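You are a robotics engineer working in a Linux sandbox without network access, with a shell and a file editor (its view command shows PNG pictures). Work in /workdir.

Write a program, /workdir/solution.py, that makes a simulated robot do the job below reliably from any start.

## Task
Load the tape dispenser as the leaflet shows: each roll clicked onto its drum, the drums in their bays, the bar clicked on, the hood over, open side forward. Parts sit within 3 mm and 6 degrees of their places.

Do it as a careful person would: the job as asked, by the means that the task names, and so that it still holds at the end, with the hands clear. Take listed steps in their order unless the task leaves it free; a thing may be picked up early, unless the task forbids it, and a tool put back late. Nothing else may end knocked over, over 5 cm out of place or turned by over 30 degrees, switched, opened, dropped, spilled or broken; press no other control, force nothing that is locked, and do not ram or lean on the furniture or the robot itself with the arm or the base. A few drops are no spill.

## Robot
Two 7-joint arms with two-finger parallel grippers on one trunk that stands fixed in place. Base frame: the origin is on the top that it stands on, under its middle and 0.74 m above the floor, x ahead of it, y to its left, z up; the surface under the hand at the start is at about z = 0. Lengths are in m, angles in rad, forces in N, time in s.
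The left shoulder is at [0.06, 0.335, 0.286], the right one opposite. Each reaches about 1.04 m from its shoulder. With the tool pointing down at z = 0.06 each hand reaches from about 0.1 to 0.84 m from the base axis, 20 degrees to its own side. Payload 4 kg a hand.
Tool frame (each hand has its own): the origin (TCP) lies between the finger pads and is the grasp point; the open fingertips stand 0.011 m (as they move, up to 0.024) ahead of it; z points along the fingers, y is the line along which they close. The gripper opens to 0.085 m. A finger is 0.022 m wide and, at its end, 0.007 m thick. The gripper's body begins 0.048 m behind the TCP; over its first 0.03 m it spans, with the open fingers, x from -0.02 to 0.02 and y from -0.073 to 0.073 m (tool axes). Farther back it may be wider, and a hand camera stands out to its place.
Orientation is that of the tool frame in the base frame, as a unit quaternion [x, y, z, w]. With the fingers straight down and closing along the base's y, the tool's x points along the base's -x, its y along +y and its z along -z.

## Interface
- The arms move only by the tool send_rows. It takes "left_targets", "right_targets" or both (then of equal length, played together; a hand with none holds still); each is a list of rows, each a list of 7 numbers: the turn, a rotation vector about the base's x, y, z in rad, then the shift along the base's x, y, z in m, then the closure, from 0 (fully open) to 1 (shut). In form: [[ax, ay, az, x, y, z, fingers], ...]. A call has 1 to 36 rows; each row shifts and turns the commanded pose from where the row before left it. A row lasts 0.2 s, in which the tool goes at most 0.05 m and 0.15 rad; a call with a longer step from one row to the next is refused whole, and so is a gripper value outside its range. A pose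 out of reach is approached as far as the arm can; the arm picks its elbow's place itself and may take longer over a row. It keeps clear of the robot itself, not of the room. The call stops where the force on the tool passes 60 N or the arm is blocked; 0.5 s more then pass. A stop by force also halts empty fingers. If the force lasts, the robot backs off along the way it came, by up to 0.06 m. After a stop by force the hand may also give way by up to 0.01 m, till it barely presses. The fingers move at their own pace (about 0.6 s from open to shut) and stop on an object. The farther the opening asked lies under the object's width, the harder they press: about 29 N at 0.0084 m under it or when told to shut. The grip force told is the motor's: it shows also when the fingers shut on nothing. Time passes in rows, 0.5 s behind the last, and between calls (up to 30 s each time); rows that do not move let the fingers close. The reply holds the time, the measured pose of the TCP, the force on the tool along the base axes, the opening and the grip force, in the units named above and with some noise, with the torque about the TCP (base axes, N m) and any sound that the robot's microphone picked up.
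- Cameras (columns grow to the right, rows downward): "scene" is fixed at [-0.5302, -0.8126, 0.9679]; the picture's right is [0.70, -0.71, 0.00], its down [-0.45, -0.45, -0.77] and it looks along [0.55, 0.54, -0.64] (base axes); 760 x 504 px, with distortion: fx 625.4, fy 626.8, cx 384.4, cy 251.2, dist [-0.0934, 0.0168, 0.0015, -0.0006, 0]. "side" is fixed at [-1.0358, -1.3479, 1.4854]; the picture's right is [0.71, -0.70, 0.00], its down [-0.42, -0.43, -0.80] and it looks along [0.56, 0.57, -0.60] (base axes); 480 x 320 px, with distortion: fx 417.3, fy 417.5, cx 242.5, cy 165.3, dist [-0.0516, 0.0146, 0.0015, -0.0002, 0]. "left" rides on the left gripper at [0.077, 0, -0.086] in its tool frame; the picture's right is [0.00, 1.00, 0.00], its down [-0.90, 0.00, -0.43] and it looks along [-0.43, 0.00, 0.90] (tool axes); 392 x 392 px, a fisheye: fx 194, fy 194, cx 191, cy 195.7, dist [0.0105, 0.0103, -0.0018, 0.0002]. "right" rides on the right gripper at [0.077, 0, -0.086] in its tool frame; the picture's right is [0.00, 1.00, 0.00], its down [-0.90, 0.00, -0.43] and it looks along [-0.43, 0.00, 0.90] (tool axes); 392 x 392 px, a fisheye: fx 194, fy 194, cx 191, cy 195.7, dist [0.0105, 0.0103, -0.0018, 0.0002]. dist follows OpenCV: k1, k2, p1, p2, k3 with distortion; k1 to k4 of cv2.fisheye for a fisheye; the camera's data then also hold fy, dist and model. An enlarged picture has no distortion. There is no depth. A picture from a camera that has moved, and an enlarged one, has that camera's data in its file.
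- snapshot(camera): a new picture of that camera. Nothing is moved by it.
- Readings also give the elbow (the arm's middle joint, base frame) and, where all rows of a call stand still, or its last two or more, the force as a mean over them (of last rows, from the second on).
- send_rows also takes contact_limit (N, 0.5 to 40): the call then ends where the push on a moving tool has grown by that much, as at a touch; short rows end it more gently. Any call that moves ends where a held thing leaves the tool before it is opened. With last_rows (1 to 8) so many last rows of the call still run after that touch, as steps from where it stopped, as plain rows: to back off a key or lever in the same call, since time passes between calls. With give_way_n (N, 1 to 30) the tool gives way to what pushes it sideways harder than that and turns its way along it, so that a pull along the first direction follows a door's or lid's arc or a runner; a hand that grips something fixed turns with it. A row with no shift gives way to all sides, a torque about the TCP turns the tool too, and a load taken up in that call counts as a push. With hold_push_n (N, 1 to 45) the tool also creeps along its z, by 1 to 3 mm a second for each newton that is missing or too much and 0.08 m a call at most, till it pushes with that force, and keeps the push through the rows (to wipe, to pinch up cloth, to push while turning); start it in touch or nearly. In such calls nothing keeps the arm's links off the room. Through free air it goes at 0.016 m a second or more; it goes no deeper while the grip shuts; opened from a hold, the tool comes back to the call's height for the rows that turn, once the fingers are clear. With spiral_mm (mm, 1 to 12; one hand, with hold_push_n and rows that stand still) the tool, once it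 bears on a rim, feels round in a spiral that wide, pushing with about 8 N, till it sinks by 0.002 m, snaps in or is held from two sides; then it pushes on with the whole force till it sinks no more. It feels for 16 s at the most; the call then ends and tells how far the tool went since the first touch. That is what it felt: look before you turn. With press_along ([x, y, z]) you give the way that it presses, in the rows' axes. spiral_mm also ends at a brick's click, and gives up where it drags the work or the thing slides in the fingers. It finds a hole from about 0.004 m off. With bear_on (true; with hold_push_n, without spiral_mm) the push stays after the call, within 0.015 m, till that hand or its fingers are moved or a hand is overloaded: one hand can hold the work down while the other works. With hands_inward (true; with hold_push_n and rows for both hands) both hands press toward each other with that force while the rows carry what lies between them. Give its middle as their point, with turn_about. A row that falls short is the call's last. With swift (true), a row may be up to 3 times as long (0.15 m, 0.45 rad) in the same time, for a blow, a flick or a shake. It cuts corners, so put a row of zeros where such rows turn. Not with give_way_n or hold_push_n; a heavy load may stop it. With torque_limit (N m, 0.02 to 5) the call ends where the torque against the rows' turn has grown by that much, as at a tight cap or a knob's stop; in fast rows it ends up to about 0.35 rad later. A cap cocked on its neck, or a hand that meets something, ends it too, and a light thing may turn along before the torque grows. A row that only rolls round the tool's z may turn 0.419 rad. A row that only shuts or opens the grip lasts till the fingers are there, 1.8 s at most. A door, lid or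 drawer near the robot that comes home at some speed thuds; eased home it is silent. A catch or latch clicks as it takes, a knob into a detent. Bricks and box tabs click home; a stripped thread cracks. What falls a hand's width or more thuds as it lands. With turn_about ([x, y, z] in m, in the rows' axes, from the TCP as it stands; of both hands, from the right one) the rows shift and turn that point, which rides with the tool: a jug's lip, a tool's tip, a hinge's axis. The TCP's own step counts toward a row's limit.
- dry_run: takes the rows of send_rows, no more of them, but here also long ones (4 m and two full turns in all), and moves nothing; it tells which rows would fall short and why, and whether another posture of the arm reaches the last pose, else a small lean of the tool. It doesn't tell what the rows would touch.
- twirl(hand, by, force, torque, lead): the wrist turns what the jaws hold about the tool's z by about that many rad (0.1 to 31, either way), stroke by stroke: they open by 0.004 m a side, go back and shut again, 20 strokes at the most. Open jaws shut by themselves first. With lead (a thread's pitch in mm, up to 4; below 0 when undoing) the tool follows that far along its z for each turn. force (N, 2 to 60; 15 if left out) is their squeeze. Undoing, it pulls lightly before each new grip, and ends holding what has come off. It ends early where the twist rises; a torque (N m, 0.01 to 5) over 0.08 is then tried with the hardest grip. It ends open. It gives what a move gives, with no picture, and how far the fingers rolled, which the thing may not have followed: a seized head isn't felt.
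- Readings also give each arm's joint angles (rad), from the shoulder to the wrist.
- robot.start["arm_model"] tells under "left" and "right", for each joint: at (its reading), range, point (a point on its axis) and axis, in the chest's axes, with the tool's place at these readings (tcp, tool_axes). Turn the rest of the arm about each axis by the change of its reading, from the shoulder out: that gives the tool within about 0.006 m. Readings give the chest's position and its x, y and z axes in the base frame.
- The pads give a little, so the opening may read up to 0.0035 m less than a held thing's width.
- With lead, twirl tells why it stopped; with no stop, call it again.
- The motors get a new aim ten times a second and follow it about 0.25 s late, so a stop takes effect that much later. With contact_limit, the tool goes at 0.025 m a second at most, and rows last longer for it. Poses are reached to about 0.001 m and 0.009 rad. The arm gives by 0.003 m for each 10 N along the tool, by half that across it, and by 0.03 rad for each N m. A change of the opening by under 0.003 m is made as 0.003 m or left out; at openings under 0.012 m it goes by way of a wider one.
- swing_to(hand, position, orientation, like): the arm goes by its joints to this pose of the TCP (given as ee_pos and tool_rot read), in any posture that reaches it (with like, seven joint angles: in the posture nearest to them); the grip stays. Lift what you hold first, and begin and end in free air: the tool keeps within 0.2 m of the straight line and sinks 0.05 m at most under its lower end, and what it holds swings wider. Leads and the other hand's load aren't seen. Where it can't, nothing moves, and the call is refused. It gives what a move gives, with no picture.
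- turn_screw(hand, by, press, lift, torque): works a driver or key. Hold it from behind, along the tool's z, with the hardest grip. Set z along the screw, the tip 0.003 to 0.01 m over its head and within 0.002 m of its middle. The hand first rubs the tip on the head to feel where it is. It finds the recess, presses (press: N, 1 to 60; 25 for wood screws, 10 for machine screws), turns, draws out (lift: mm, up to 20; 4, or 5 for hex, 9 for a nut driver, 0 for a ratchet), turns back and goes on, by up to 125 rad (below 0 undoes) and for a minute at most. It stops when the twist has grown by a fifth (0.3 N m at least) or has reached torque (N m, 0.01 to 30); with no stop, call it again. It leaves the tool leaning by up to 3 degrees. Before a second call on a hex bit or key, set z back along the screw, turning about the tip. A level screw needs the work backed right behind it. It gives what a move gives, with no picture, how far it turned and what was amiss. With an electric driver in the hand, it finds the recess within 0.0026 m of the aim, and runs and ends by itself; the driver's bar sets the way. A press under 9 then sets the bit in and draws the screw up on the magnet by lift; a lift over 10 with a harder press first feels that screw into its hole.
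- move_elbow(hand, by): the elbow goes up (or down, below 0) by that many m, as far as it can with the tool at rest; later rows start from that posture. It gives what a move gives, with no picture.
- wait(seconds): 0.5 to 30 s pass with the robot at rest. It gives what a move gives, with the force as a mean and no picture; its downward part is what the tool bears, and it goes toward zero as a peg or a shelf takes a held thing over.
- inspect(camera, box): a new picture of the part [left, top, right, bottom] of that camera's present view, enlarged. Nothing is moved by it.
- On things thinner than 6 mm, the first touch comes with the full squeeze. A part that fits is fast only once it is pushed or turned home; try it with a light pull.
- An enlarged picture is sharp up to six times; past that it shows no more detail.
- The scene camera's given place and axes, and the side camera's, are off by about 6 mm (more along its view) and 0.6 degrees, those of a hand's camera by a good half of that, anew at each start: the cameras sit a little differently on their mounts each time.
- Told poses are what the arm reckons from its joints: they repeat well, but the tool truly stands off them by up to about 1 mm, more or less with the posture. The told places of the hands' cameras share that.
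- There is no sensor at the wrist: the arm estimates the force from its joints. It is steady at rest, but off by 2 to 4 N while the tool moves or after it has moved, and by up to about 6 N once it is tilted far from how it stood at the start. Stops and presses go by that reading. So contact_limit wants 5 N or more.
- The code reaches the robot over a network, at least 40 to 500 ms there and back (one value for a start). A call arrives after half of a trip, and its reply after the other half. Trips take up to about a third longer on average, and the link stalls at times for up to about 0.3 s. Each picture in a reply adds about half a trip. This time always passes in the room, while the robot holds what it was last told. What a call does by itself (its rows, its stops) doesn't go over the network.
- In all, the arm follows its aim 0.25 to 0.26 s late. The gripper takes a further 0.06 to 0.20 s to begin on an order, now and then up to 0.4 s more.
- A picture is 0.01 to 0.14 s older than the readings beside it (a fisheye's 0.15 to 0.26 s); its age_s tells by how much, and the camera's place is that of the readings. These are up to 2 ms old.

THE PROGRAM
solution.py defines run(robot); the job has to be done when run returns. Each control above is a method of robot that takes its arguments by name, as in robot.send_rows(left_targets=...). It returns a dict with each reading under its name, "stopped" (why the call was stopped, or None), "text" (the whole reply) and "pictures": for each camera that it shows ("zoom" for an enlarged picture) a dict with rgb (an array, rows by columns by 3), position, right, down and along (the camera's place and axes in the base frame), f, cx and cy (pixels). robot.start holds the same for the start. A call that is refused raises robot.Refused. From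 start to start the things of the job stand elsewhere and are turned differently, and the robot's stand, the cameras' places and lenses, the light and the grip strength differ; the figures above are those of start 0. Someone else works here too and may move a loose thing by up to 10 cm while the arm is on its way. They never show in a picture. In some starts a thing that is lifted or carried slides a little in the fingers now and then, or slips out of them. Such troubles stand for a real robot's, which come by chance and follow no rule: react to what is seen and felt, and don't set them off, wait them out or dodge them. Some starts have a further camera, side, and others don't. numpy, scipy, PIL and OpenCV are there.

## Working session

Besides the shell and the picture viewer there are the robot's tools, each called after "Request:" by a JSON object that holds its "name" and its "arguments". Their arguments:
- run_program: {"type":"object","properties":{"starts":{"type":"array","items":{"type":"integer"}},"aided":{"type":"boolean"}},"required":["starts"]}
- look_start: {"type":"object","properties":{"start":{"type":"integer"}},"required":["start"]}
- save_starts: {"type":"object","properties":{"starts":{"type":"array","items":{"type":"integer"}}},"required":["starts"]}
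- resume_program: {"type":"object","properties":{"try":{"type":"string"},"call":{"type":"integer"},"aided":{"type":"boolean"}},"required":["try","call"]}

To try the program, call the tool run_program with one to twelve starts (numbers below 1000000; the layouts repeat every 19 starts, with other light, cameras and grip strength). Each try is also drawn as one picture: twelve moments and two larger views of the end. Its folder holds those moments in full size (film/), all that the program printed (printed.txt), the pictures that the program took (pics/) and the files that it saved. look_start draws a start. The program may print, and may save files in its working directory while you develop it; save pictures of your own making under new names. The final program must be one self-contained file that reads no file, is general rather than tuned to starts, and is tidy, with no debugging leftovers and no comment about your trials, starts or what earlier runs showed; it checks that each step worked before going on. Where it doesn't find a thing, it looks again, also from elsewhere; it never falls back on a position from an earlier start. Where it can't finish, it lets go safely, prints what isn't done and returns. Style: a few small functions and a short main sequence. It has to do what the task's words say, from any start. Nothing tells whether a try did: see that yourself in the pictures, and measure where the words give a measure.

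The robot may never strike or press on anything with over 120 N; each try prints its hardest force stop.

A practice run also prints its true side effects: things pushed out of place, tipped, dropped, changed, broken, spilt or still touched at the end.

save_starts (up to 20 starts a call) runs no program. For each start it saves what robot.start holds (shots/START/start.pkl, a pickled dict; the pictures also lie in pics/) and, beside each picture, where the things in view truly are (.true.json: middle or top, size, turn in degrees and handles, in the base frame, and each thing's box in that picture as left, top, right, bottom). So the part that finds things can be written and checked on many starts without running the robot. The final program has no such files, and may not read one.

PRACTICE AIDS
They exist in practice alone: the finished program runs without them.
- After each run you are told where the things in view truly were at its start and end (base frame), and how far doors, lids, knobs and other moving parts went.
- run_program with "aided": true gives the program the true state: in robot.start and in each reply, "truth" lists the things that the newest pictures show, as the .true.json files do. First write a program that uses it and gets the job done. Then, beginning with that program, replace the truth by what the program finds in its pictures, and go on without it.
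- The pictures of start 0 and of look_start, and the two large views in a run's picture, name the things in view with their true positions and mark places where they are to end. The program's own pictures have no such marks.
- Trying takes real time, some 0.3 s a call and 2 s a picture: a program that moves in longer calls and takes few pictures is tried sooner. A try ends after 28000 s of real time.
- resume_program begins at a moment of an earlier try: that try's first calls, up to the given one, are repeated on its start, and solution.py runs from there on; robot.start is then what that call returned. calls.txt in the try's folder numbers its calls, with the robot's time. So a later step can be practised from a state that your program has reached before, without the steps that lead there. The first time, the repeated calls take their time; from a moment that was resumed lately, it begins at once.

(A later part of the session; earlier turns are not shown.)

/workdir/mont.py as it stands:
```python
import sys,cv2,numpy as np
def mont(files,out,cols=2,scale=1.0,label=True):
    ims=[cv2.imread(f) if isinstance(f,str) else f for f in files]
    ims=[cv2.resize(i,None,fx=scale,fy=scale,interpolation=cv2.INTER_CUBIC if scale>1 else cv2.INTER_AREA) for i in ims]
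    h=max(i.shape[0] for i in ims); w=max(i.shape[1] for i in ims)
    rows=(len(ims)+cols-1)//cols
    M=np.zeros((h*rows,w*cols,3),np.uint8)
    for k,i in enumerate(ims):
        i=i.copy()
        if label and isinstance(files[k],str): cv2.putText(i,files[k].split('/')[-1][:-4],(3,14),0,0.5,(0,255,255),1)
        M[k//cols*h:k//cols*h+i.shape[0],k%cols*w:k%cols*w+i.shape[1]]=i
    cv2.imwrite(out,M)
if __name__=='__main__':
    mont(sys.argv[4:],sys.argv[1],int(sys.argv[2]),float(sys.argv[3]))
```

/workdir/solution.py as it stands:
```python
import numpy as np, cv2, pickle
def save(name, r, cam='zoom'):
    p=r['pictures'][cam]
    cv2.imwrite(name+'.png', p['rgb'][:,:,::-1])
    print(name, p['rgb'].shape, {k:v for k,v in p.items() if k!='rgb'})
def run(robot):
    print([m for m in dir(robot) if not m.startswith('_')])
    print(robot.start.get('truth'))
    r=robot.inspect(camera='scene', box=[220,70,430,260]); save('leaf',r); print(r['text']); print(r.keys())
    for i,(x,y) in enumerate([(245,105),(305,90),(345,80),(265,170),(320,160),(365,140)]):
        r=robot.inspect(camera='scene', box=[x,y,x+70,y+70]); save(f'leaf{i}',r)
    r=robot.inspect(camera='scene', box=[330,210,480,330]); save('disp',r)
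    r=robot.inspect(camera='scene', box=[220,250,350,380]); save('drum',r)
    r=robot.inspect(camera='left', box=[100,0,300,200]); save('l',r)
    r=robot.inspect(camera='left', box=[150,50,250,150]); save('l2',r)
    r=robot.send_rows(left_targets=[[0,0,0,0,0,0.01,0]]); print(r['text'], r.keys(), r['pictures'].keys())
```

View /workdir/view/a.png

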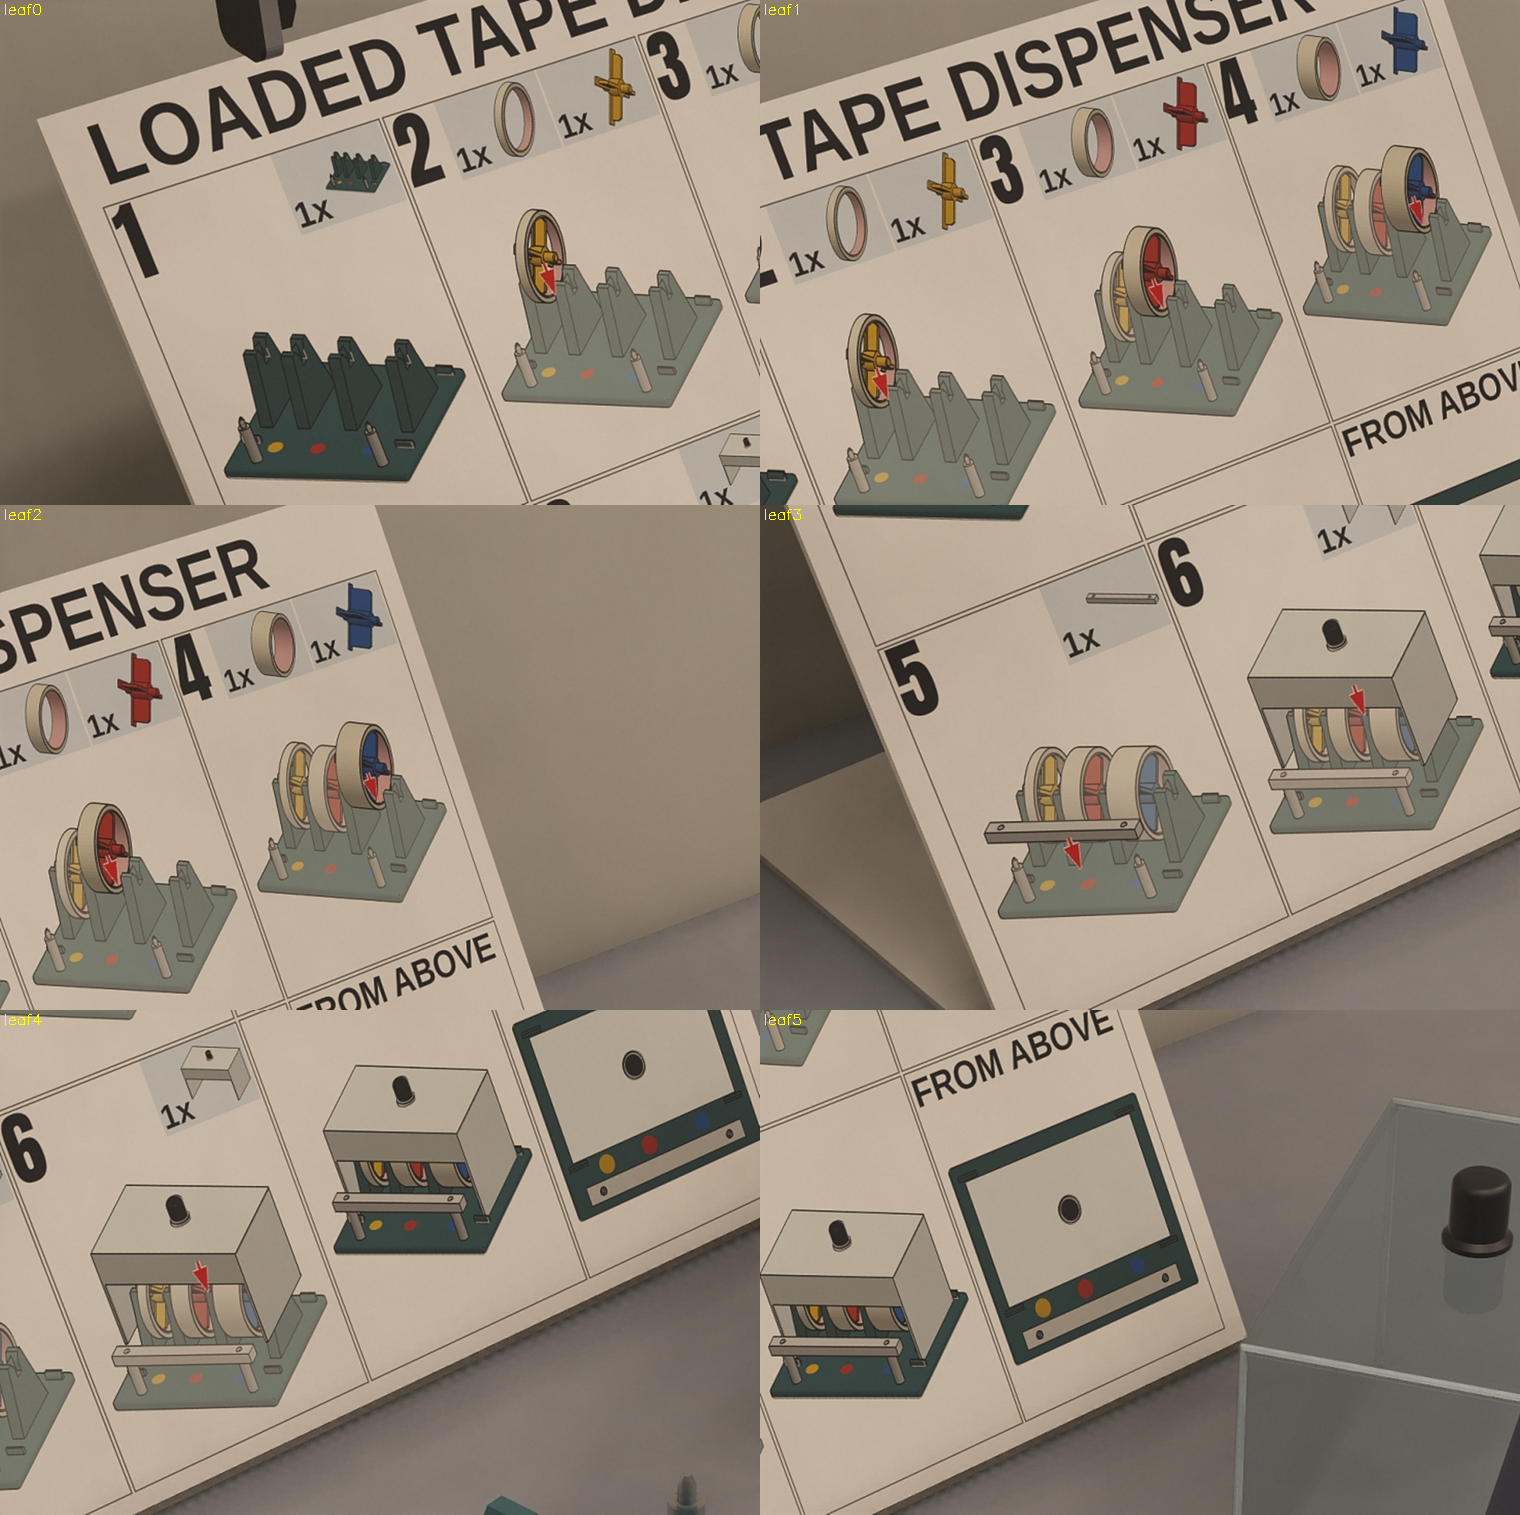

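View /workdir/view/b.png

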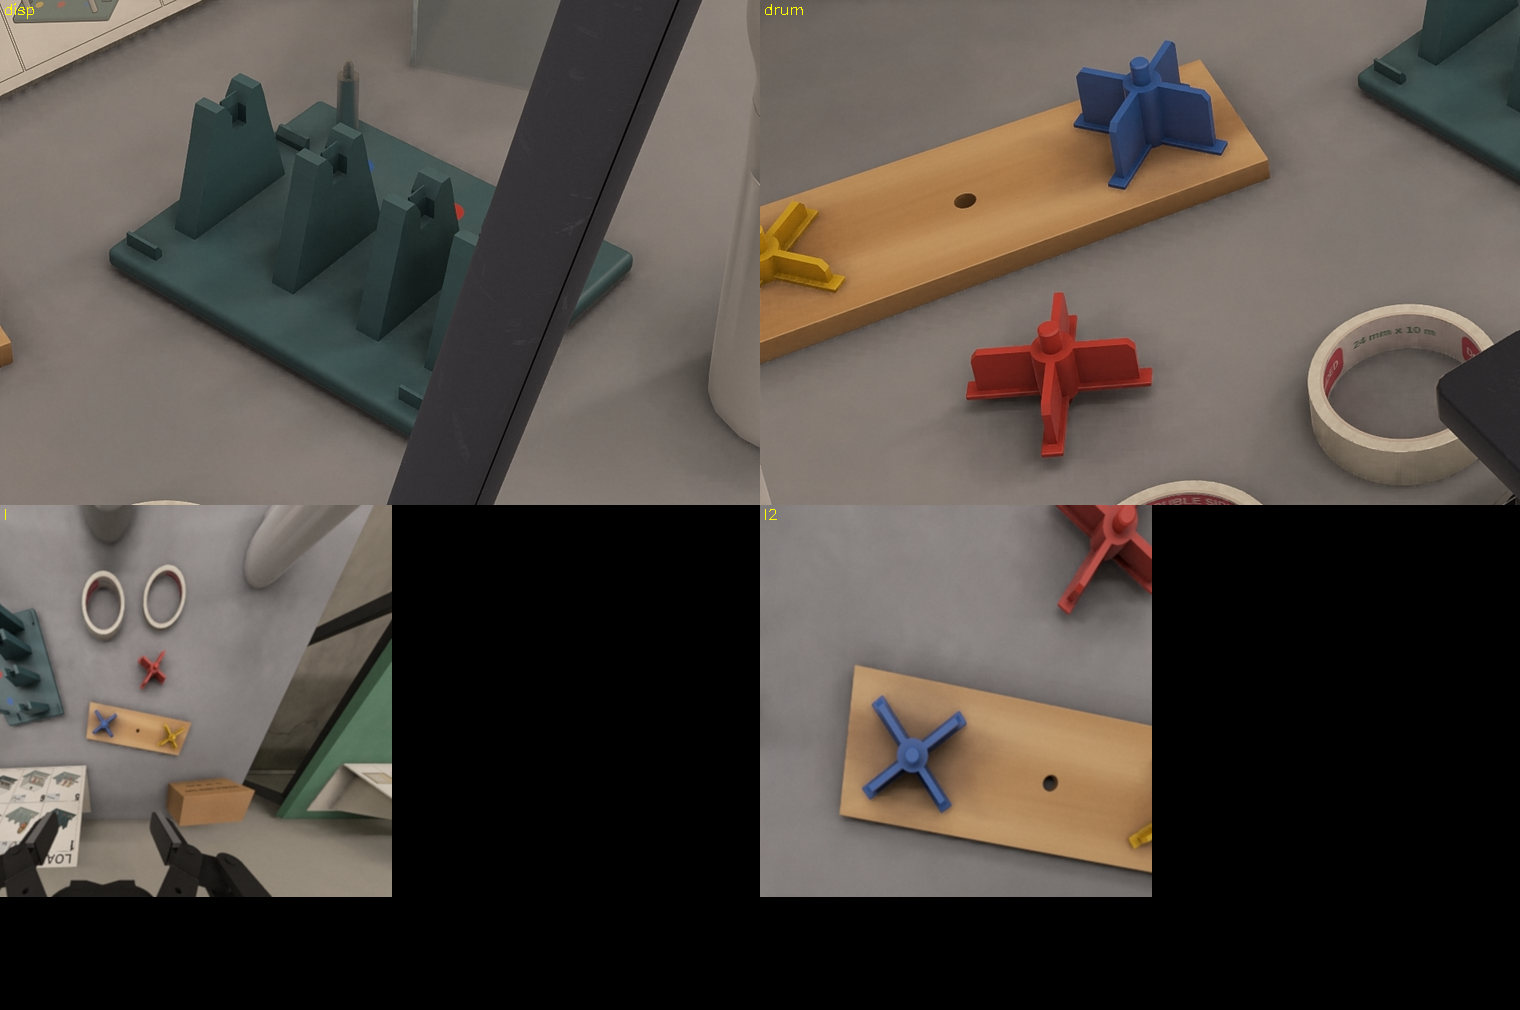

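```bash
cd /workdir; mkdir -p dev; cat > dev/base0.py <<'E'
import numpy as np, cv2, pickle, time
from scipy.spatial.transform import Rotation as Rot
def unit(v):
    v=np.asarray(v,float); return v/np.linalg.norm(v)
def down(yaw=np.pi, tilt=0.0):
    """tool x (camera side) points at `yaw`; tilt>0 leans the fingers toward the camera side"""
    x=np.array([np.cos(yaw),np.sin(yaw),0]); z=np.array([0,0,-1.]); y=np.cross(z,x)
    return Rot.from_rotvec(y*tilt).as_matrix()@np.column_stack([x,y,z])
class Bot:
    def __init__(s,robot):
        s.r=robot; s.st=dict(robot.start); s.grip={h:float(np.clip(1-s.st[h+'_gripper_width']/0.085,0,1)) for h in('left','right')}; s.shots=[]
    def upd(s,r):
        s.st.update(r); return r
    def pose(s,h):
        return np.array(s.st[h+'_ee_pos']),Rot.from_quat(s.st[h+'_tool_rot']).as_matrix()
    def move(s,h,p=None,R=None,g=None,step=0.04,rstep=0.13,**kw):
        p0,R0=s.pose(h); p=p0 if p is None else np.array(p,float); R=R0 if R is None else R
        if g is not None: s.grip[h]=g
        d=p-p0; w=Rot.from_matrix(R@R0.T).as_rotvec()
        n=max(1,int(np.ceil(max(np.linalg.norm(d)/step,np.linalg.norm(w)/rstep))))
        rows=[list(map(float,[*(w/n),*(d/n),s.grip[h]]))]*n
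        while rows:
            r=s.upd(s.r.send_rows(**{h+'_targets':rows[:36]},**kw)); rows=rows[36:]
            if r['stopped']: print('STOP',h,r['stopped']); break
        p1,R1=s.pose(h)
        e=np.linalg.norm(p1-p); a=Rot.from_matrix(R1@R.T).magnitude()
        if e>0.003 or a>0.02: print('off',h,np.round(p1-p,4),round(a,3),extra(r))
        return r
    def look(s,h,pt,rad,name,cam=None):
        cam=cam or h
        if cam in('left','right'):
            p,R=s.pose(cam); c=p+R@[0.077,0,-0.086]
            A=np.array([R@[0,1,0],R@[-0.9026,0,-0.4305],R@[-0.4305,0,0.9026]])
            v=A@(np.array(pt)-c); th=np.arctan2(np.hypot(*v[:2]),v[2]); P=s.r.start['pictures'].get(cam) or dict(f=194,cx=196,cy=196)
            f=P['f']; u=np.array([P['cx'],P['cy']])+f*th*v[:2]/max(np.hypot(*v[:2]),1e-9); hw=f*rad/np.linalg.norm(v); W=H=392
        else:
            P=s.r.start['pictures'][cam]; v=np.array([P['right'],P['down'],P['along']])@(np.array(pt)-P['position'])
            r2=(v[0]**2+v[1]**2)/v[2]**2
            u=np.array([P['cx'],P['cy']])+P['f']*v[:2]/v[2]*(1+P['dist'][0]*r2); hw=P['f']*rad/v[2]; H,W=P['rgb'].shape[:2]
        box=[int(max(0,u[0]-hw)),int(max(0,u[1]-hw)),int(min(W,u[0]+hw)),int(min(H,u[1]+hw))]
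        try: r=s.r.inspect(camera=cam,box=box)
        except s.r.Refused as e:
            print('refused',name,e); return
        s.keep(r['pictures']['zoom'],name,h,r); return r['pictures']['zoom']
    def snap(s,cam,name):
        r=s.r.snapshot(camera=cam); s.keep(r['pictures'][cam],name,cam,r); return r['pictures'][cam]
    def keep(s,P,name,h,r):
        cv2.imwrite(name+'.png',P['rgb'][:,:,::-1])
        d={k:v for k,v in P.items() if k!='rgb'}; d['name']=name; d['hand']=h; d['truth']=r.get('truth')
        if h in('left','right'): d['tool']=s.pose(h); d['width']=s.st[h+'_gripper_width']
        s.shots.append(d); pickle.dump(s.shots,open('shots.pkl','wb'))
    def thing(s,n):
        for t in s.st['truth']+s.r.start['truth']:
            if n in t['name']: return np.array(t['centre']),np.radians(t['yaw'])
def extra(r):
    skip=('clock','left_','right_','chest')
    return ' | '.join(l for l in r['text'].split('\n') if not l.startswith(skip))
E
cat > dev/e1.py <<'E'
def run(robot):
    b=Bot(robot); t0=time.time()
    d,yaw=b.thing('dispenser')
    b.move('right',[0.35,-0.5,0.35])
    print(robot.dry_run(left_targets=[[0,0,0,0.7,0,0,0]])['text'])
    k=0
    for a in (180,235,290,345,400,455,500):
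        a=np.radians(a); 
        R=down(a)
        b.move('left',[d[0]+0.045*np.cos(a),d[1]+0.045*np.sin(a),0.16],R)
        print(b.st['left_joint angles'],b.st['left_ee_pos'],b.st['clock'],time.time()-t0)
        b.look('left',[d[0],d[1],0.03],0.14,f'd{k}'); 
        b.look('left',[d[0],d[1],0.07],0.075,f'dz{k}'); 
        k+=1
    p,R=b.pose('left')
    b.look('left',p+[0,0,0.08],0.16,'grip','scene')
    b.snap('left','full')
    print(time.time()-t0)
E
cat dev/base0.py dev/e1.py > solution.py
```

```text
(no output)
```

Request:
{"name": "run_program", "arguments": {"starts": [12], "aided": true}}

```text
start 12: the program ran to its end; ended at 31 s after 25 calls; force stops 0; side effects: none; picture: runs/003_start12/film.png
truly, at the start (base frame, m): bench tape dispenser middle [0.219, 0.088, 0.042], turned 173.0 degrees; yellow drum middle [0.364, 0.53, 0.023], turned -92.0 degrees; red drum middle [0.195, 0.55, 0.025], turned -99.0 degrees; blue drum middle [0.356, 0.326, 0.035], turned -92.0 degrees; clear dust hood middle [0.355, -0.144, 0.068], turned -86.0 degrees; narrow tape roll middle [0.213, 0.336, 0.006], turned -139.0 degrees; medium tape roll middle [0.022, 0.19, 0.012], turned -89.0 degrees; wide tape roll middle [0.224, -0.086, 0.018], turned -13.0 degrees; tape rest bar middle [0.211, -0.259, 0.006], turned 66.0 degrees; loading board middle [0.36, 0.428, 0.007], turned -92.0 degrees; leaflet middle [0.577, 0.182, 0.133], turned -95.0 degrees; sealed tape carton middle [0.61, 0.63, 0.055], turned -84.0 degrees
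truly, at the end (base frame, m): bench tape dispenser middle [0.219, 0.088, 0.042], turned 173.0 degrees; yellow drum middle [0.364, 0.53, 0.023], turned -92.0 degrees; red drum middle [0.195, 0.55, 0.025], turned -99.0 degrees; blue drum middle [0.356, 0.326, 0.035], turned -92.0 degrees; clear dust hood middle [0.355, -0.144, 0.068], turned -86.0 degrees; narrow tape roll middle [0.213, 0.336, 0.006], turned -139.0 degrees; medium tape roll middle [0.022, 0.19, 0.012], turned -89.0 degrees; wide tape roll middle [0.224, -0.086, 0.018], turned -13.0 degrees; tape rest bar middle [0.211, -0.259, 0.006], turned 66.0 degrees; loading board middle [0.36, 0.428, 0.007], turned -92.0 degrees; leaflet middle [0.577, 0.182, 0.133], turned -95.0 degrees
left hand would fall short: row 1 (row 1: joint 6 at its end (1 is at the shoulder); short by 0.467 m and 0.0 rad; no clear posture reaches the last pose from here)
off left [0.0136 0.0172 0.0097] 0.003 left hand out of reach, approached as far as the arm can: row 13 (row 13: the arm would meet the robot's body; short by 0.023 m and 0.0 rad) | left joints allow a turn about the tool's z of: [6.283, 0.0]
[2.22, 0.768, 1.887, 2.306, -0.77, 1.243, -3.061] [0.1876, 0.1052, 0.1697] 11.1 7.9393157958984375
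off left [-0.0056  0.054   0.0096] 0.96 left hand out of reach, approached as far as the arm can: row 1 (row 1: the arm would meet the robot's body; short by 0.007 m and 0.122 rad) | left joints allow a turn about the tool's z of: [6.283, 0.0]
[2.218, 0.766, 1.887, 2.306, -0.77, 1.241, -3.06] [0.1876, 0.1051, 0.1696] 13.0 10.259260654449463
off left [-0.0468  0.0594  0.0096] 1.92 left hand out of reach, approached as far as the arm can: row 1 (row 1: the arm would meet the robot's body; short by 0.005 m and 0.122 rad) | left joints allow a turn about the tool's z of: [6.283, 0.0]
[2.218, 0.766, 1.887, 2.306, -0.77, 1.241, -3.06] [0.1876, 0.1051, 0.1696] 14.9 12.414260387420654
off left [-0.0749  0.0287  0.0096] 2.88 left hand out of reach, approached as far as the arm can: row 1 (row 1: the arm would meet the robot's body; short by 0.004 m and 0.122 rad) | left joints allow a turn about the tool's z of: [6.283, 0.0]
[2.218, 0.766, 1.887, 2.306, -0.77, 1.241, -3.06] [0.1876, 0.1051, 0.1696] 16.9 14.72818112373352
[1.737, 0.276, 1.107, 2.239, -0.342, 0.805, -1.1] [0.2541, 0.1165, 0.1604] 22.4 18.76852774620056
[2.145, 0.319, 1.543, 2.349, -0.443, 0.829, -1.951] [0.2147, 0.1327, 0.1604] 25.8 21.53502345085144
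[2.26, 0.578, 1.763, 2.353, -0.677, 1.031, -2.519] [0.1851, 0.1165, 0.1596] 28.9 23.81557273864746
27.302104949951172
```

```bash
cd /workdir; R=runs/003_start12; python3 mont.py view/a.png 3 1.3 $R/{d0,d4,d5,dz0,dz4,dz5,d6,dz6,full}.png
```

```text
(no output)
```

View /workdir/view/a.png

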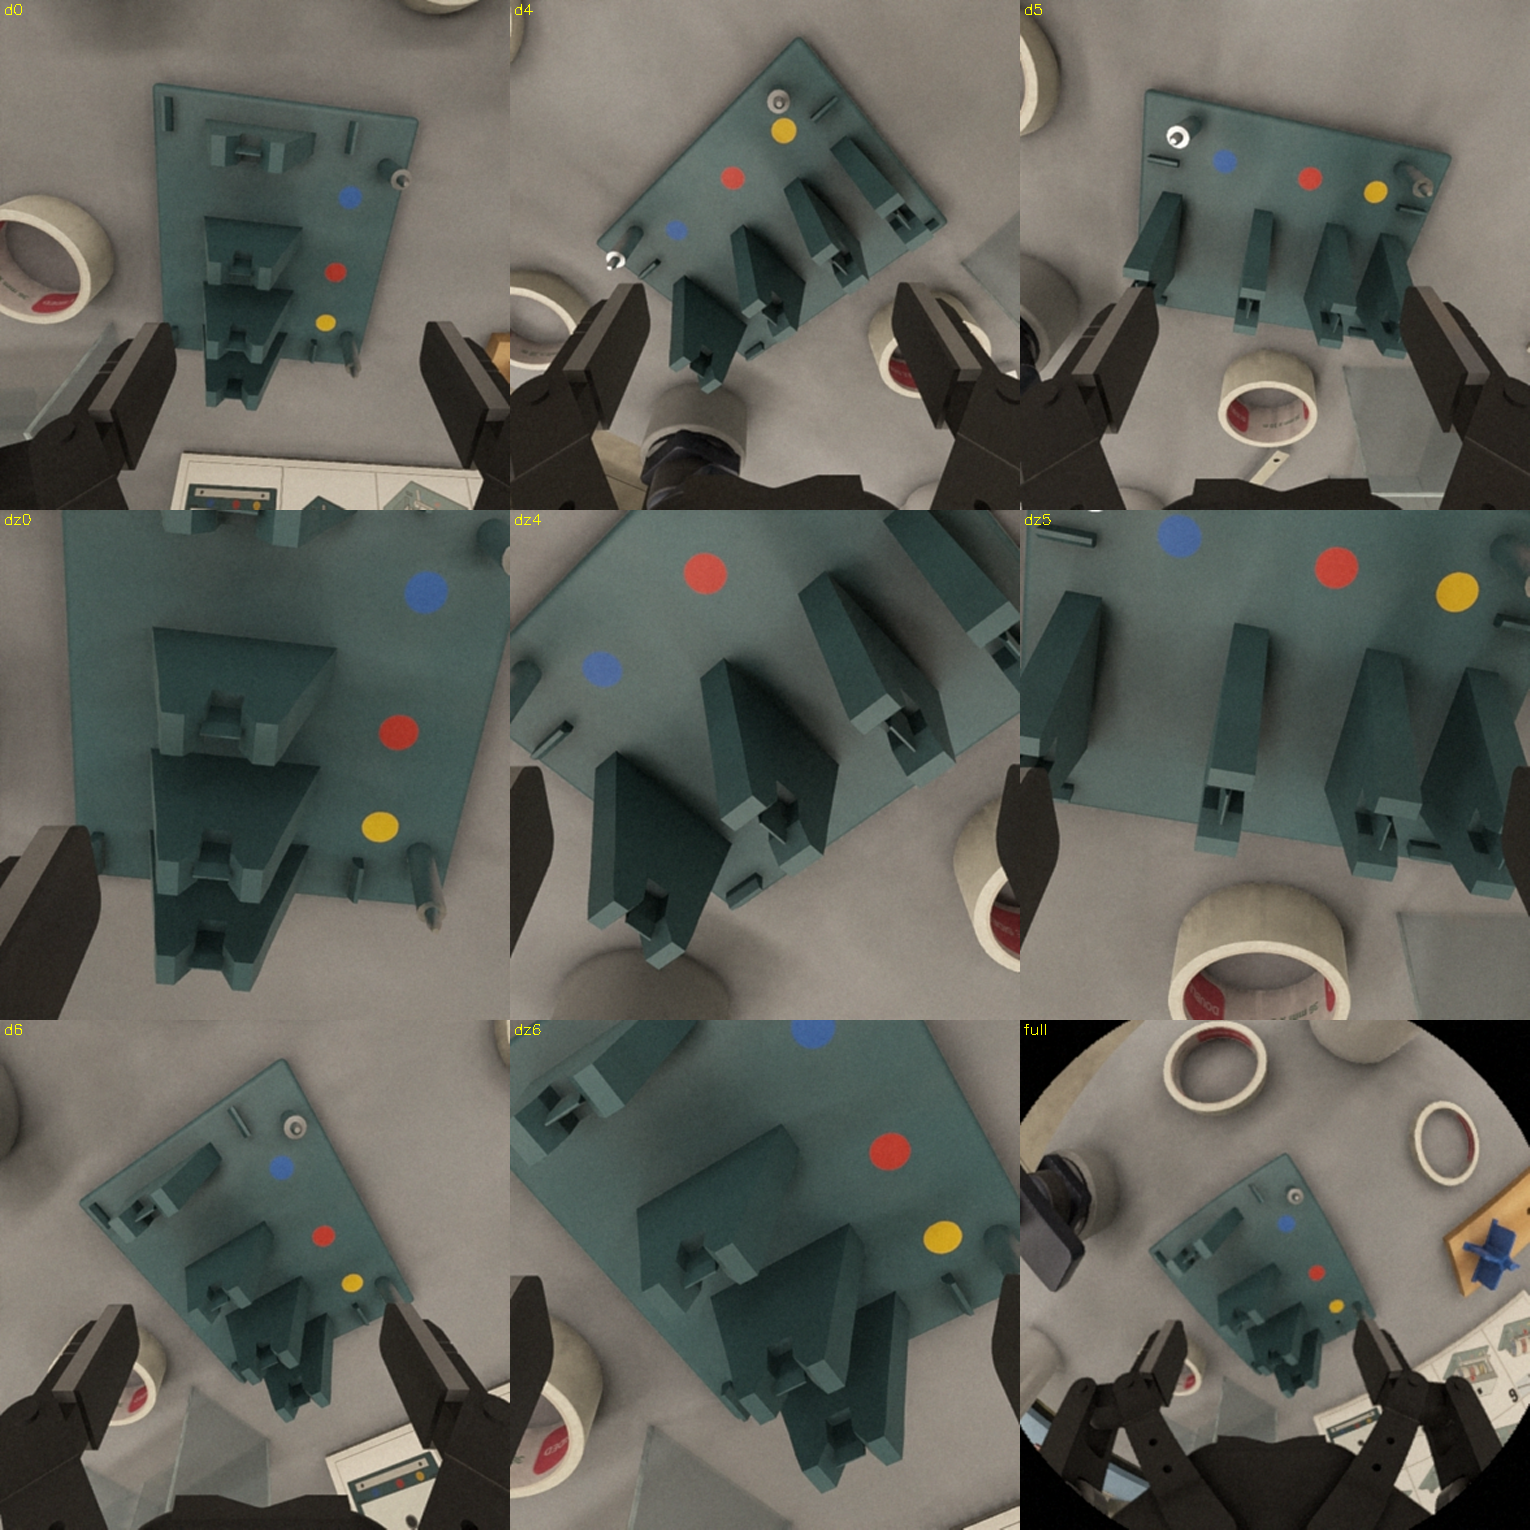

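View /workdir/runs/003_start12/grip.png

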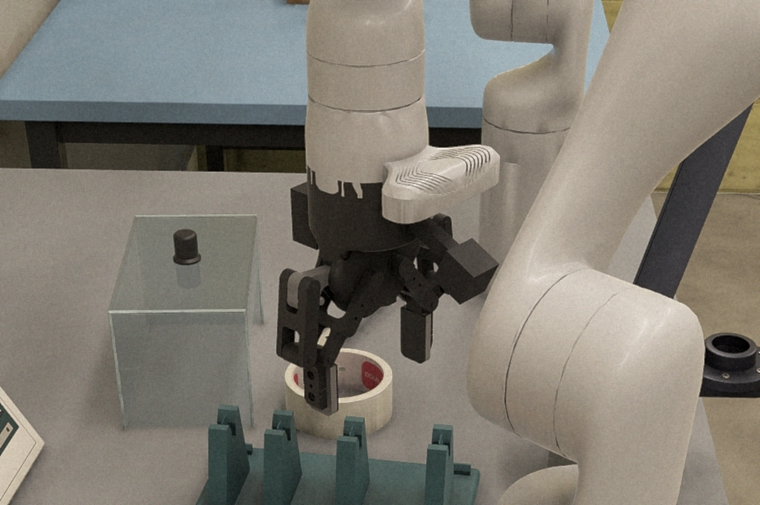

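```bash
cd /workdir; cat > dev/kin0.py <<'E'
class Kin:
    def __init__(s,start,h):
        m=start['arm_model'][h]; C=np.array(start['chest axes']).T; c=np.array(start['chest position'])
        s.at=np.array(m['at']); s.lim=np.array(m['range']); s.pt=np.array(m['point'])@C.T+c
        ax=np.array(m['axis'])@C.T; s.ax=ax/np.linalg.norm(ax,axis=1,keepdims=True)
        s.tcp=C@m['tcp']+c; s.R0=Rot.from_matrix(C@np.array(m['tool_axes']).T).as_matrix()
    def fk(s,q):
        q=np.atleast_2d(q); n=len(q); R=np.tile(np.eye(3),(n,1,1)); t=np.zeros((n,3)); P=[];A=[]
        for i in range(7):
            P.append(R@s.pt[i]+t); A.append(R@s.ax[i])
            Ri=Rot.from_rotvec((q[:,i]-s.at[i])[:,None]*s.ax[i]).as_matrix()
            R=R@Ri; t=P[-1]-R@s.pt[i]
        return R@s.tcp+t,R@s.R0,np.stack(P,1),np.stack(A,1)
    def ik(s,p,R,q):
        p=np.atleast_2d(p); R=R.reshape(-1,3,3); q=np.array(np.broadcast_to(q,(len(p),7)))
        for it in range(60):
            p1,R1,P,A=s.fk(q)
            e=np.hstack([p-p1,0.3*Rot.from_matrix(R@R1.transpose(0,2,1)).as_rotvec()])
            J=np.concatenate([np.cross(A,p1[:,None]-P),0.3*A],2).transpose(0,2,1)
            Ji=J.transpose(0,2,1)@np.linalg.inv(J@J.transpose(0,2,1)+1e-4*np.eye(6))
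            b=np.zeros_like(q); b[:,2]=-0.3*q[:,2]*(it<45)
            dq=(Ji@(e-(J@b[...,None])[...,0])[...,None])[...,0]+b
            q+=dq*np.minimum(1,0.4/np.maximum(np.abs(dq).max(1,keepdims=True),1e-9))
            q[:,6]=(q[:,6]+np.pi)%(2*np.pi)-np.pi
            q[:,:6]=np.clip(q[:,:6],s.lim[:6,0]+0.02,s.lim[:6,1]-0.02)
        return q,(np.linalg.norm(e,axis=1)<1e-3)&(np.abs(q[:,6])<3.0)
def swing(b,h,p,R):
    K=Kin(b.r.start,h); q,ok=K.ik(p,R,b.r.start[h+'_joint angles'])
    if not ok[0]: print('noik',h,np.round(p,3),q.round(2)); return False
    t=b.st['clock']
    try: r=b.upd(b.r.swing_to(hand=h,position=list(map(float,p)),orientation=Rot.from_matrix(R).as_quat().tolist(),like=q[0].tolist()))
    except b.r.Refused as e: print('refused',h,np.round(p,3),q.round(2),e); return False
    print('swing',h,q[0].round(2),np.round(np.array(b.st[h+'_joint angles'])-q[0],2),np.round(b.pose(h)[0]-p,4),round(b.st['clock']-t,1),extra(r)); return True
def campose(pt,az,el,dist,under=False):
    """tool pose whose camera sees pt from azimuth az, el off the vertical; fingers stay beyond/under the line of sight"""
    v=np.array([np.sin(el)*np.cos(az),np.sin(el)*np.sin(az),np.cos(el)]); c=np.array(pt)+dist*v
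    R=down(az,-(el-np.radians(15)))
    return c-R@[0.077,0,-0.086],R
E
cat > dev/e2.py <<'E'
def run(robot):
    b=Bot(robot); t0=time.time()
    def views(h,name,pt,rad,specs,zoom=()):
        for k,(az,el,dist) in enumerate(specs):
            p,R=campose(pt,np.radians(az),np.radians(el),dist)
            p0=b.pose(h)[0]
            if p0[2]<0.24: b.move(h,[p0[0],p0[1],0.24])
            if not swing(b,h,[p[0],p[1],max(p[2],0.24)],R): continue
            b.move(h,p,R)
            b.look(h,pt,rad,f'{name}{k}')
            for j,(pz,rz) in enumerate(zoom): b.look(h,pz,rz,f'{name}{k}z{j}')
        p0=b.pose(h)[0]; b.move(h,[p0[0],p0[1],0.3])
    d,yaw=b.thing('dispenser'); Rd=Rot.from_euler('z',yaw).as_matrix()
    b.move('right',[0.35,-0.5,0.35])
    Z=[(d+Rd@[0.05,0.02,0.03],0.05),(d+Rd@[-0.05,0.02,0.03],0.05),(d+Rd@[0.07,-0.06,0.0],0.045),(d+Rd@[-0.07,-0.06,0.0],0.045)]
    views('left','d',[d[0],d[1],0.03],0.14,[(184,0,0.27),(94,0,0.27),(4,0,0.27),(274,0,0.27),(184,35,0.3),(94,40,0.3),(140,35,0.3),(230,35,0.3)],Z)
    c,_=b.thing('red drum'); views('left','red',c,0.06,[(180,0,0.2),(90,30,0.2),(270,35,0.2),(140,40,0.2)])
    c,_=b.thing('yellow drum'); views('left','yel',c,0.06,[(180,0,0.2),(90,35,0.2),(200,35,0.2)])
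    c,_=b.thing('board'); views('left','board',c,0.17,[(180,0,0.3),(90,20,0.3)])
    swing(b,'left',[0.35,0.45,0.35],down())
    c,_=b.thing('blue drum'); views('right','blue',c,0.06,[(0,0,0.2),(270,35,0.22),(330,40,0.2)])
    c,_=b.thing('wide'); views('right','wide',c,0.06,[(0,0,0.2),(270,30,0.2)])
    c,_=b.thing('hood'); views('right','hood',c,0.13,[(180,0,0.3),(270,0,0.3),(180,40,0.3),(270,40,0.3),(230,35,0.3),(90,30,0.3)],[(c+[0,0,0.055],0.035)])
    c,_=b.thing('bar'); views('right','bar',c,0.1,[(180,0,0.22),(270,0,0.22),(0,35,0.22),(300,30,0.22)])
    print(time.time()-t0)
E
cat dev/base0.py dev/kin0.py dev/e2.py > solution.py; python3 mont.py view/a.png 2 1 shots/{7,18,15}/pics/000_side.png shots/18/pics/000_scene.png
```

```text
(no output)
```

Request:
{"name": "run_program", "arguments": {"starts": [14], "aided": true}}

```text
start 14: the program ran to its end; ended at 337 s after 155 calls; force stops 0; side effects: none; picture: runs/004_start14/film.png
truly, at the start (base frame, m): bench tape dispenser middle [0.37, -0.01, 0.042], turned -86.0 degrees; yellow drum middle [0.377, 0.415, 0.023], turned -82.0 degrees; red drum middle [0.391, 0.314, 0.029], turned -82.0 degrees; blue drum middle [0.214, 0.11, 0.031], turned -118.0 degrees; clear dust hood middle [0.419, -0.241, 0.068], turned 96.0 degrees; narrow tape roll middle [0.19, 0.393, 0.006], turned -79.0 degrees; medium tape roll middle [0.014, 0.199, 0.012], turned -1.0 degrees; wide tape roll middle [0.181, -0.051, 0.018], turned 49.0 degrees; tape rest bar middle [0.267, -0.501, 0.006], turned 93.0 degrees; leaflet middle [0.603, -0.012, 0.133], turned -88.0 degrees; loading board middle [0.391, 0.314, 0.007], turned -82.0 degrees
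truly, at the end (base frame, m): bench tape dispenser middle [0.37, -0.01, 0.042], turned -86.0 degrees; yellow drum middle [0.377, 0.415, 0.023], turned -82.0 degrees; red drum middle [0.391, 0.314, 0.029], turned -82.0 degrees; blue drum middle [0.214, 0.11, 0.031], turned -118.0 degrees; clear dust hood middle [0.419, -0.241, 0.068], turned 96.0 degrees; narrow tape roll middle [0.19, 0.393, 0.006], turned -79.0 degrees; medium tape roll middle [0.014, 0.199, 0.012], turned -1.0 degrees; wide tape roll middle [0.181, -0.051, 0.018], turned 49.0 degrees; tape rest bar middle [0.267, -0.501, 0.006], turned 93.0 degrees; loading board middle [0.391, 0.314, 0.007], turned -82.0 degrees; sealed tape carton middle [0.61, 0.53, 0.055], turned -84.0 degrees
 [-0.01  0.   -0.01  0.    0.    0.   -0.  ] [-0.0001  0.0003 -0.0001] 6.8 
swing left [-0.22 -0.12  0.    2.28  0.07  0.64  2.96] [ 0.07 -0.    0.06  0.    0.02  0.   -0.02] [0.0002 0.     0.0007] 11.9 
noik left [0.443 0.314 0.24 ] [[ 0.03  0.43  0.    1.56 -0.01  1.41  3.11]]
swing left [-0.09  0.14 -0.    1.94 -0.1   1.07 -1.43] [ 0.05 -0.    0.05  0.   -0.01 -0.    0.  ] [-0.0001 -0.      0.0001] 13.7 
swing left [-0.4   0.01  0.    1.71  0.    1.42 -2.74] [ 0.24 -0.01  0.24  0.01 -0.    0.    0.01] [-0.0004  0.0002  0.0006] 4.6 
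swing right [ 1.52  0.38  0.    1.64  0.29  1.12 -1.65] [ 0.01 -0.    0.02 -0.   -0.01 -0.    0.01] [-0.0003  0.0001 -0.0003] 4.5 
swing right [ 1.11  0.19  0.    1.94 -0.24  0.71 -2.52] [ 0.01 -0.    0.01  0.   -0.    0.   -0.  ] [-0.0002 -0.0006  0.0001] 3.4 
swing right [ 0.9   0.45  0.    1.6  -0.46  1.2  -1.23] [-0.01  0.   -0.02  0.    0.   -0.   -0.01] [-0.0002  0.0001 -0.0002] 4.6 
swing right [ 1.61  0.03  0.    2.1   0.3   1.04 -1.77] [-0.13 -0.   -0.14 -0.    0.   -0.   -0.01] [-0.0001  0.0002  0.0004] 3.0 
swing right [ 1.01 -0.09  0.    2.22 -0.19  0.8  -2.46] [ 0.01  0.    0.   -0.    0.01  0.   -0.01] [ 0.0003 -0.0002 -0.0003] 2.9 
swing right [ 0.18  0.49  0.    1.38 -0.05  1.53  2.97] [-0.02  0.   -0.04 -0.    0.02  0.   -0.02] [-0.0006  0.      0.0001] 16.6 
swing right [ 0.55  0.32  0.    1.65  0.23  1.32 -2.19] [ 0.04 -0.    0.05  0.   -0.01 -0.    0.02] [-0.0002 -0.0001  0.0002] 16.4 
swing right [ 0.56 -0.25  0.01  2.36  0.36  0.69  2.34] [ 0.05 -0.    0.04  0.    0.01  0.   -0.02] [0.0001 0.0002 0.0002] 14.7 
swing right [-0.35  0.26  0.    1.84 -0.44  1.23 -1.04] [ 0.01  0.    0.02 -0.   -0.    0.    0.  ] [ 0.0002 -0.0002 -0.0003] 11.3 
swing right [-0.19 -0.05  0.    2.14 -0.39  0.91 -1.86] [ 0.  0.  0. -0.  0.  0.  0.] [ 0.0002 -0.0003  0.0003] 4.1 
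swing right [0.55 0.32 0.   1.65 0.23 1.32 0.95] [-0.02  0.   -0.03 -0.01  0.01  0.01 -0.  ] [ 0.0006 -0.0002 -0.0001] 9.7 
swing right [-0.47  0.25  0.    1.83  0.12  1.29 -2.72] [ 0.03 -0.    0.04 -0.   -0.01  0.    0.01] [-0.     -0.0002  0.0003] 11.5 
swing right [-0.19 -0.14  0.    2.26  0.31  0.99 -1.55] [-0.   -0.    0.   -0.   -0.01  0.    0.01] [0.0003 0.0001 0.0001] 4.3 
swing right [-0.47  0.26  0.    1.85  0.16  1.35  0.41] [-0.01  0.   -0.02 -0.    0.    0.   -0.  ] [0.0001 0.0002 0.    ] 6.6 
swing right [-0.79  0.21  0.    1.89 -0.07  1.3  -0.23] [ 0.04  0.    0.05 -0.   -0.01  0.    0.02] [-0.0001 -0.0005 -0.0003] 2.9 
165.16980075836182
```

View /workdir/view/a.png

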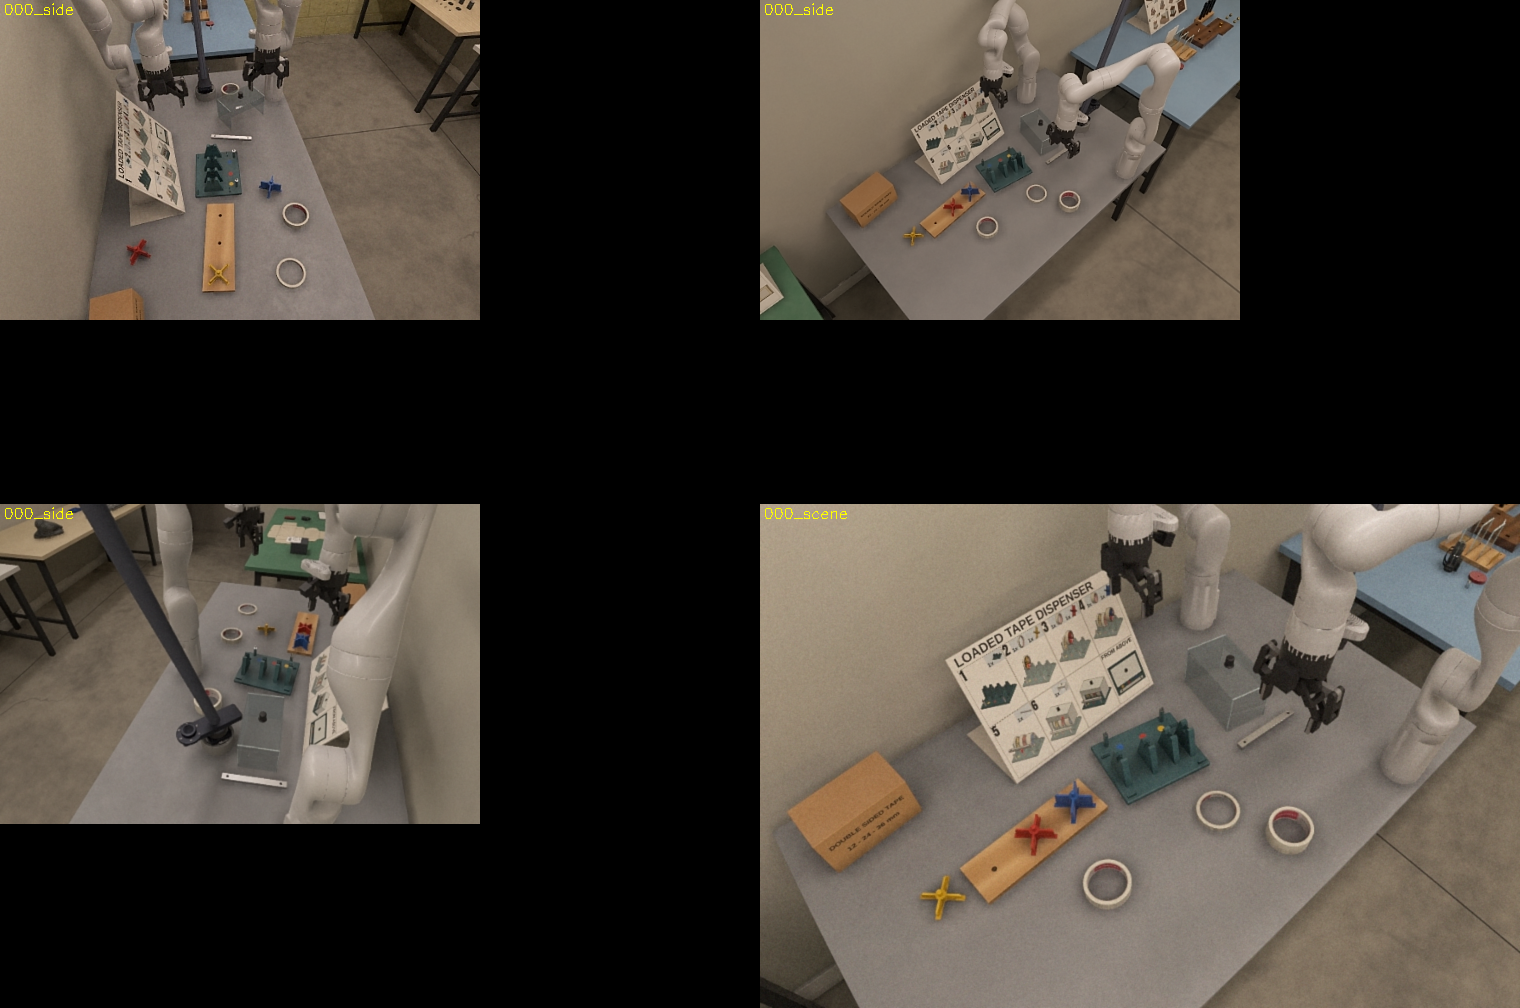

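```bash
cd /workdir; R=runs/004_start14; ls $R | tr '\n' ' '; python3 mont.py view/a.png 4 1 $R/{red?,yel?,blue?,wide?,board?}.png;  python3 mont.py view/b.png 4 1 $R/{hood?,hood?z0,bar?}.png
```

```text
bar0.png bar1.png bar2.png bar3.png blue0.png blue1.png blue2.png board1.png calls.txt d0.png d0z0.png d0z1.png d0z2.png d0z3.png d1.png d1z0.png d1z1.png d1z2.png d1z3.png d2.png d2z0.png d2z1.png d2z2.png d2z3.png d3.png d3z0.png d3z1.png d3z2.png d3z3.png d4.png d4z0.png d4z1.png d4z2.png d4z3.png d5.png d5z0.png d5z1.png d5z2.png d5z3.png d6.png d6z0.png d6z1.png d6z2.png d6z3.png d7.png d7z0.png d7z1.png d7z2.png d7z3.png film film.png hood0.png hood0z0.png hood1.png hood1z0.png hood2.png hood2z0.png hood3.png hood3z0.png hood4.png hood4z0.png hood5.png hood5z0.png pics printed.txt red1.png red2.png red3.png shots.pkl solution.py wide0.png wide1.png yel0.png yel1.png yel2.png 
```

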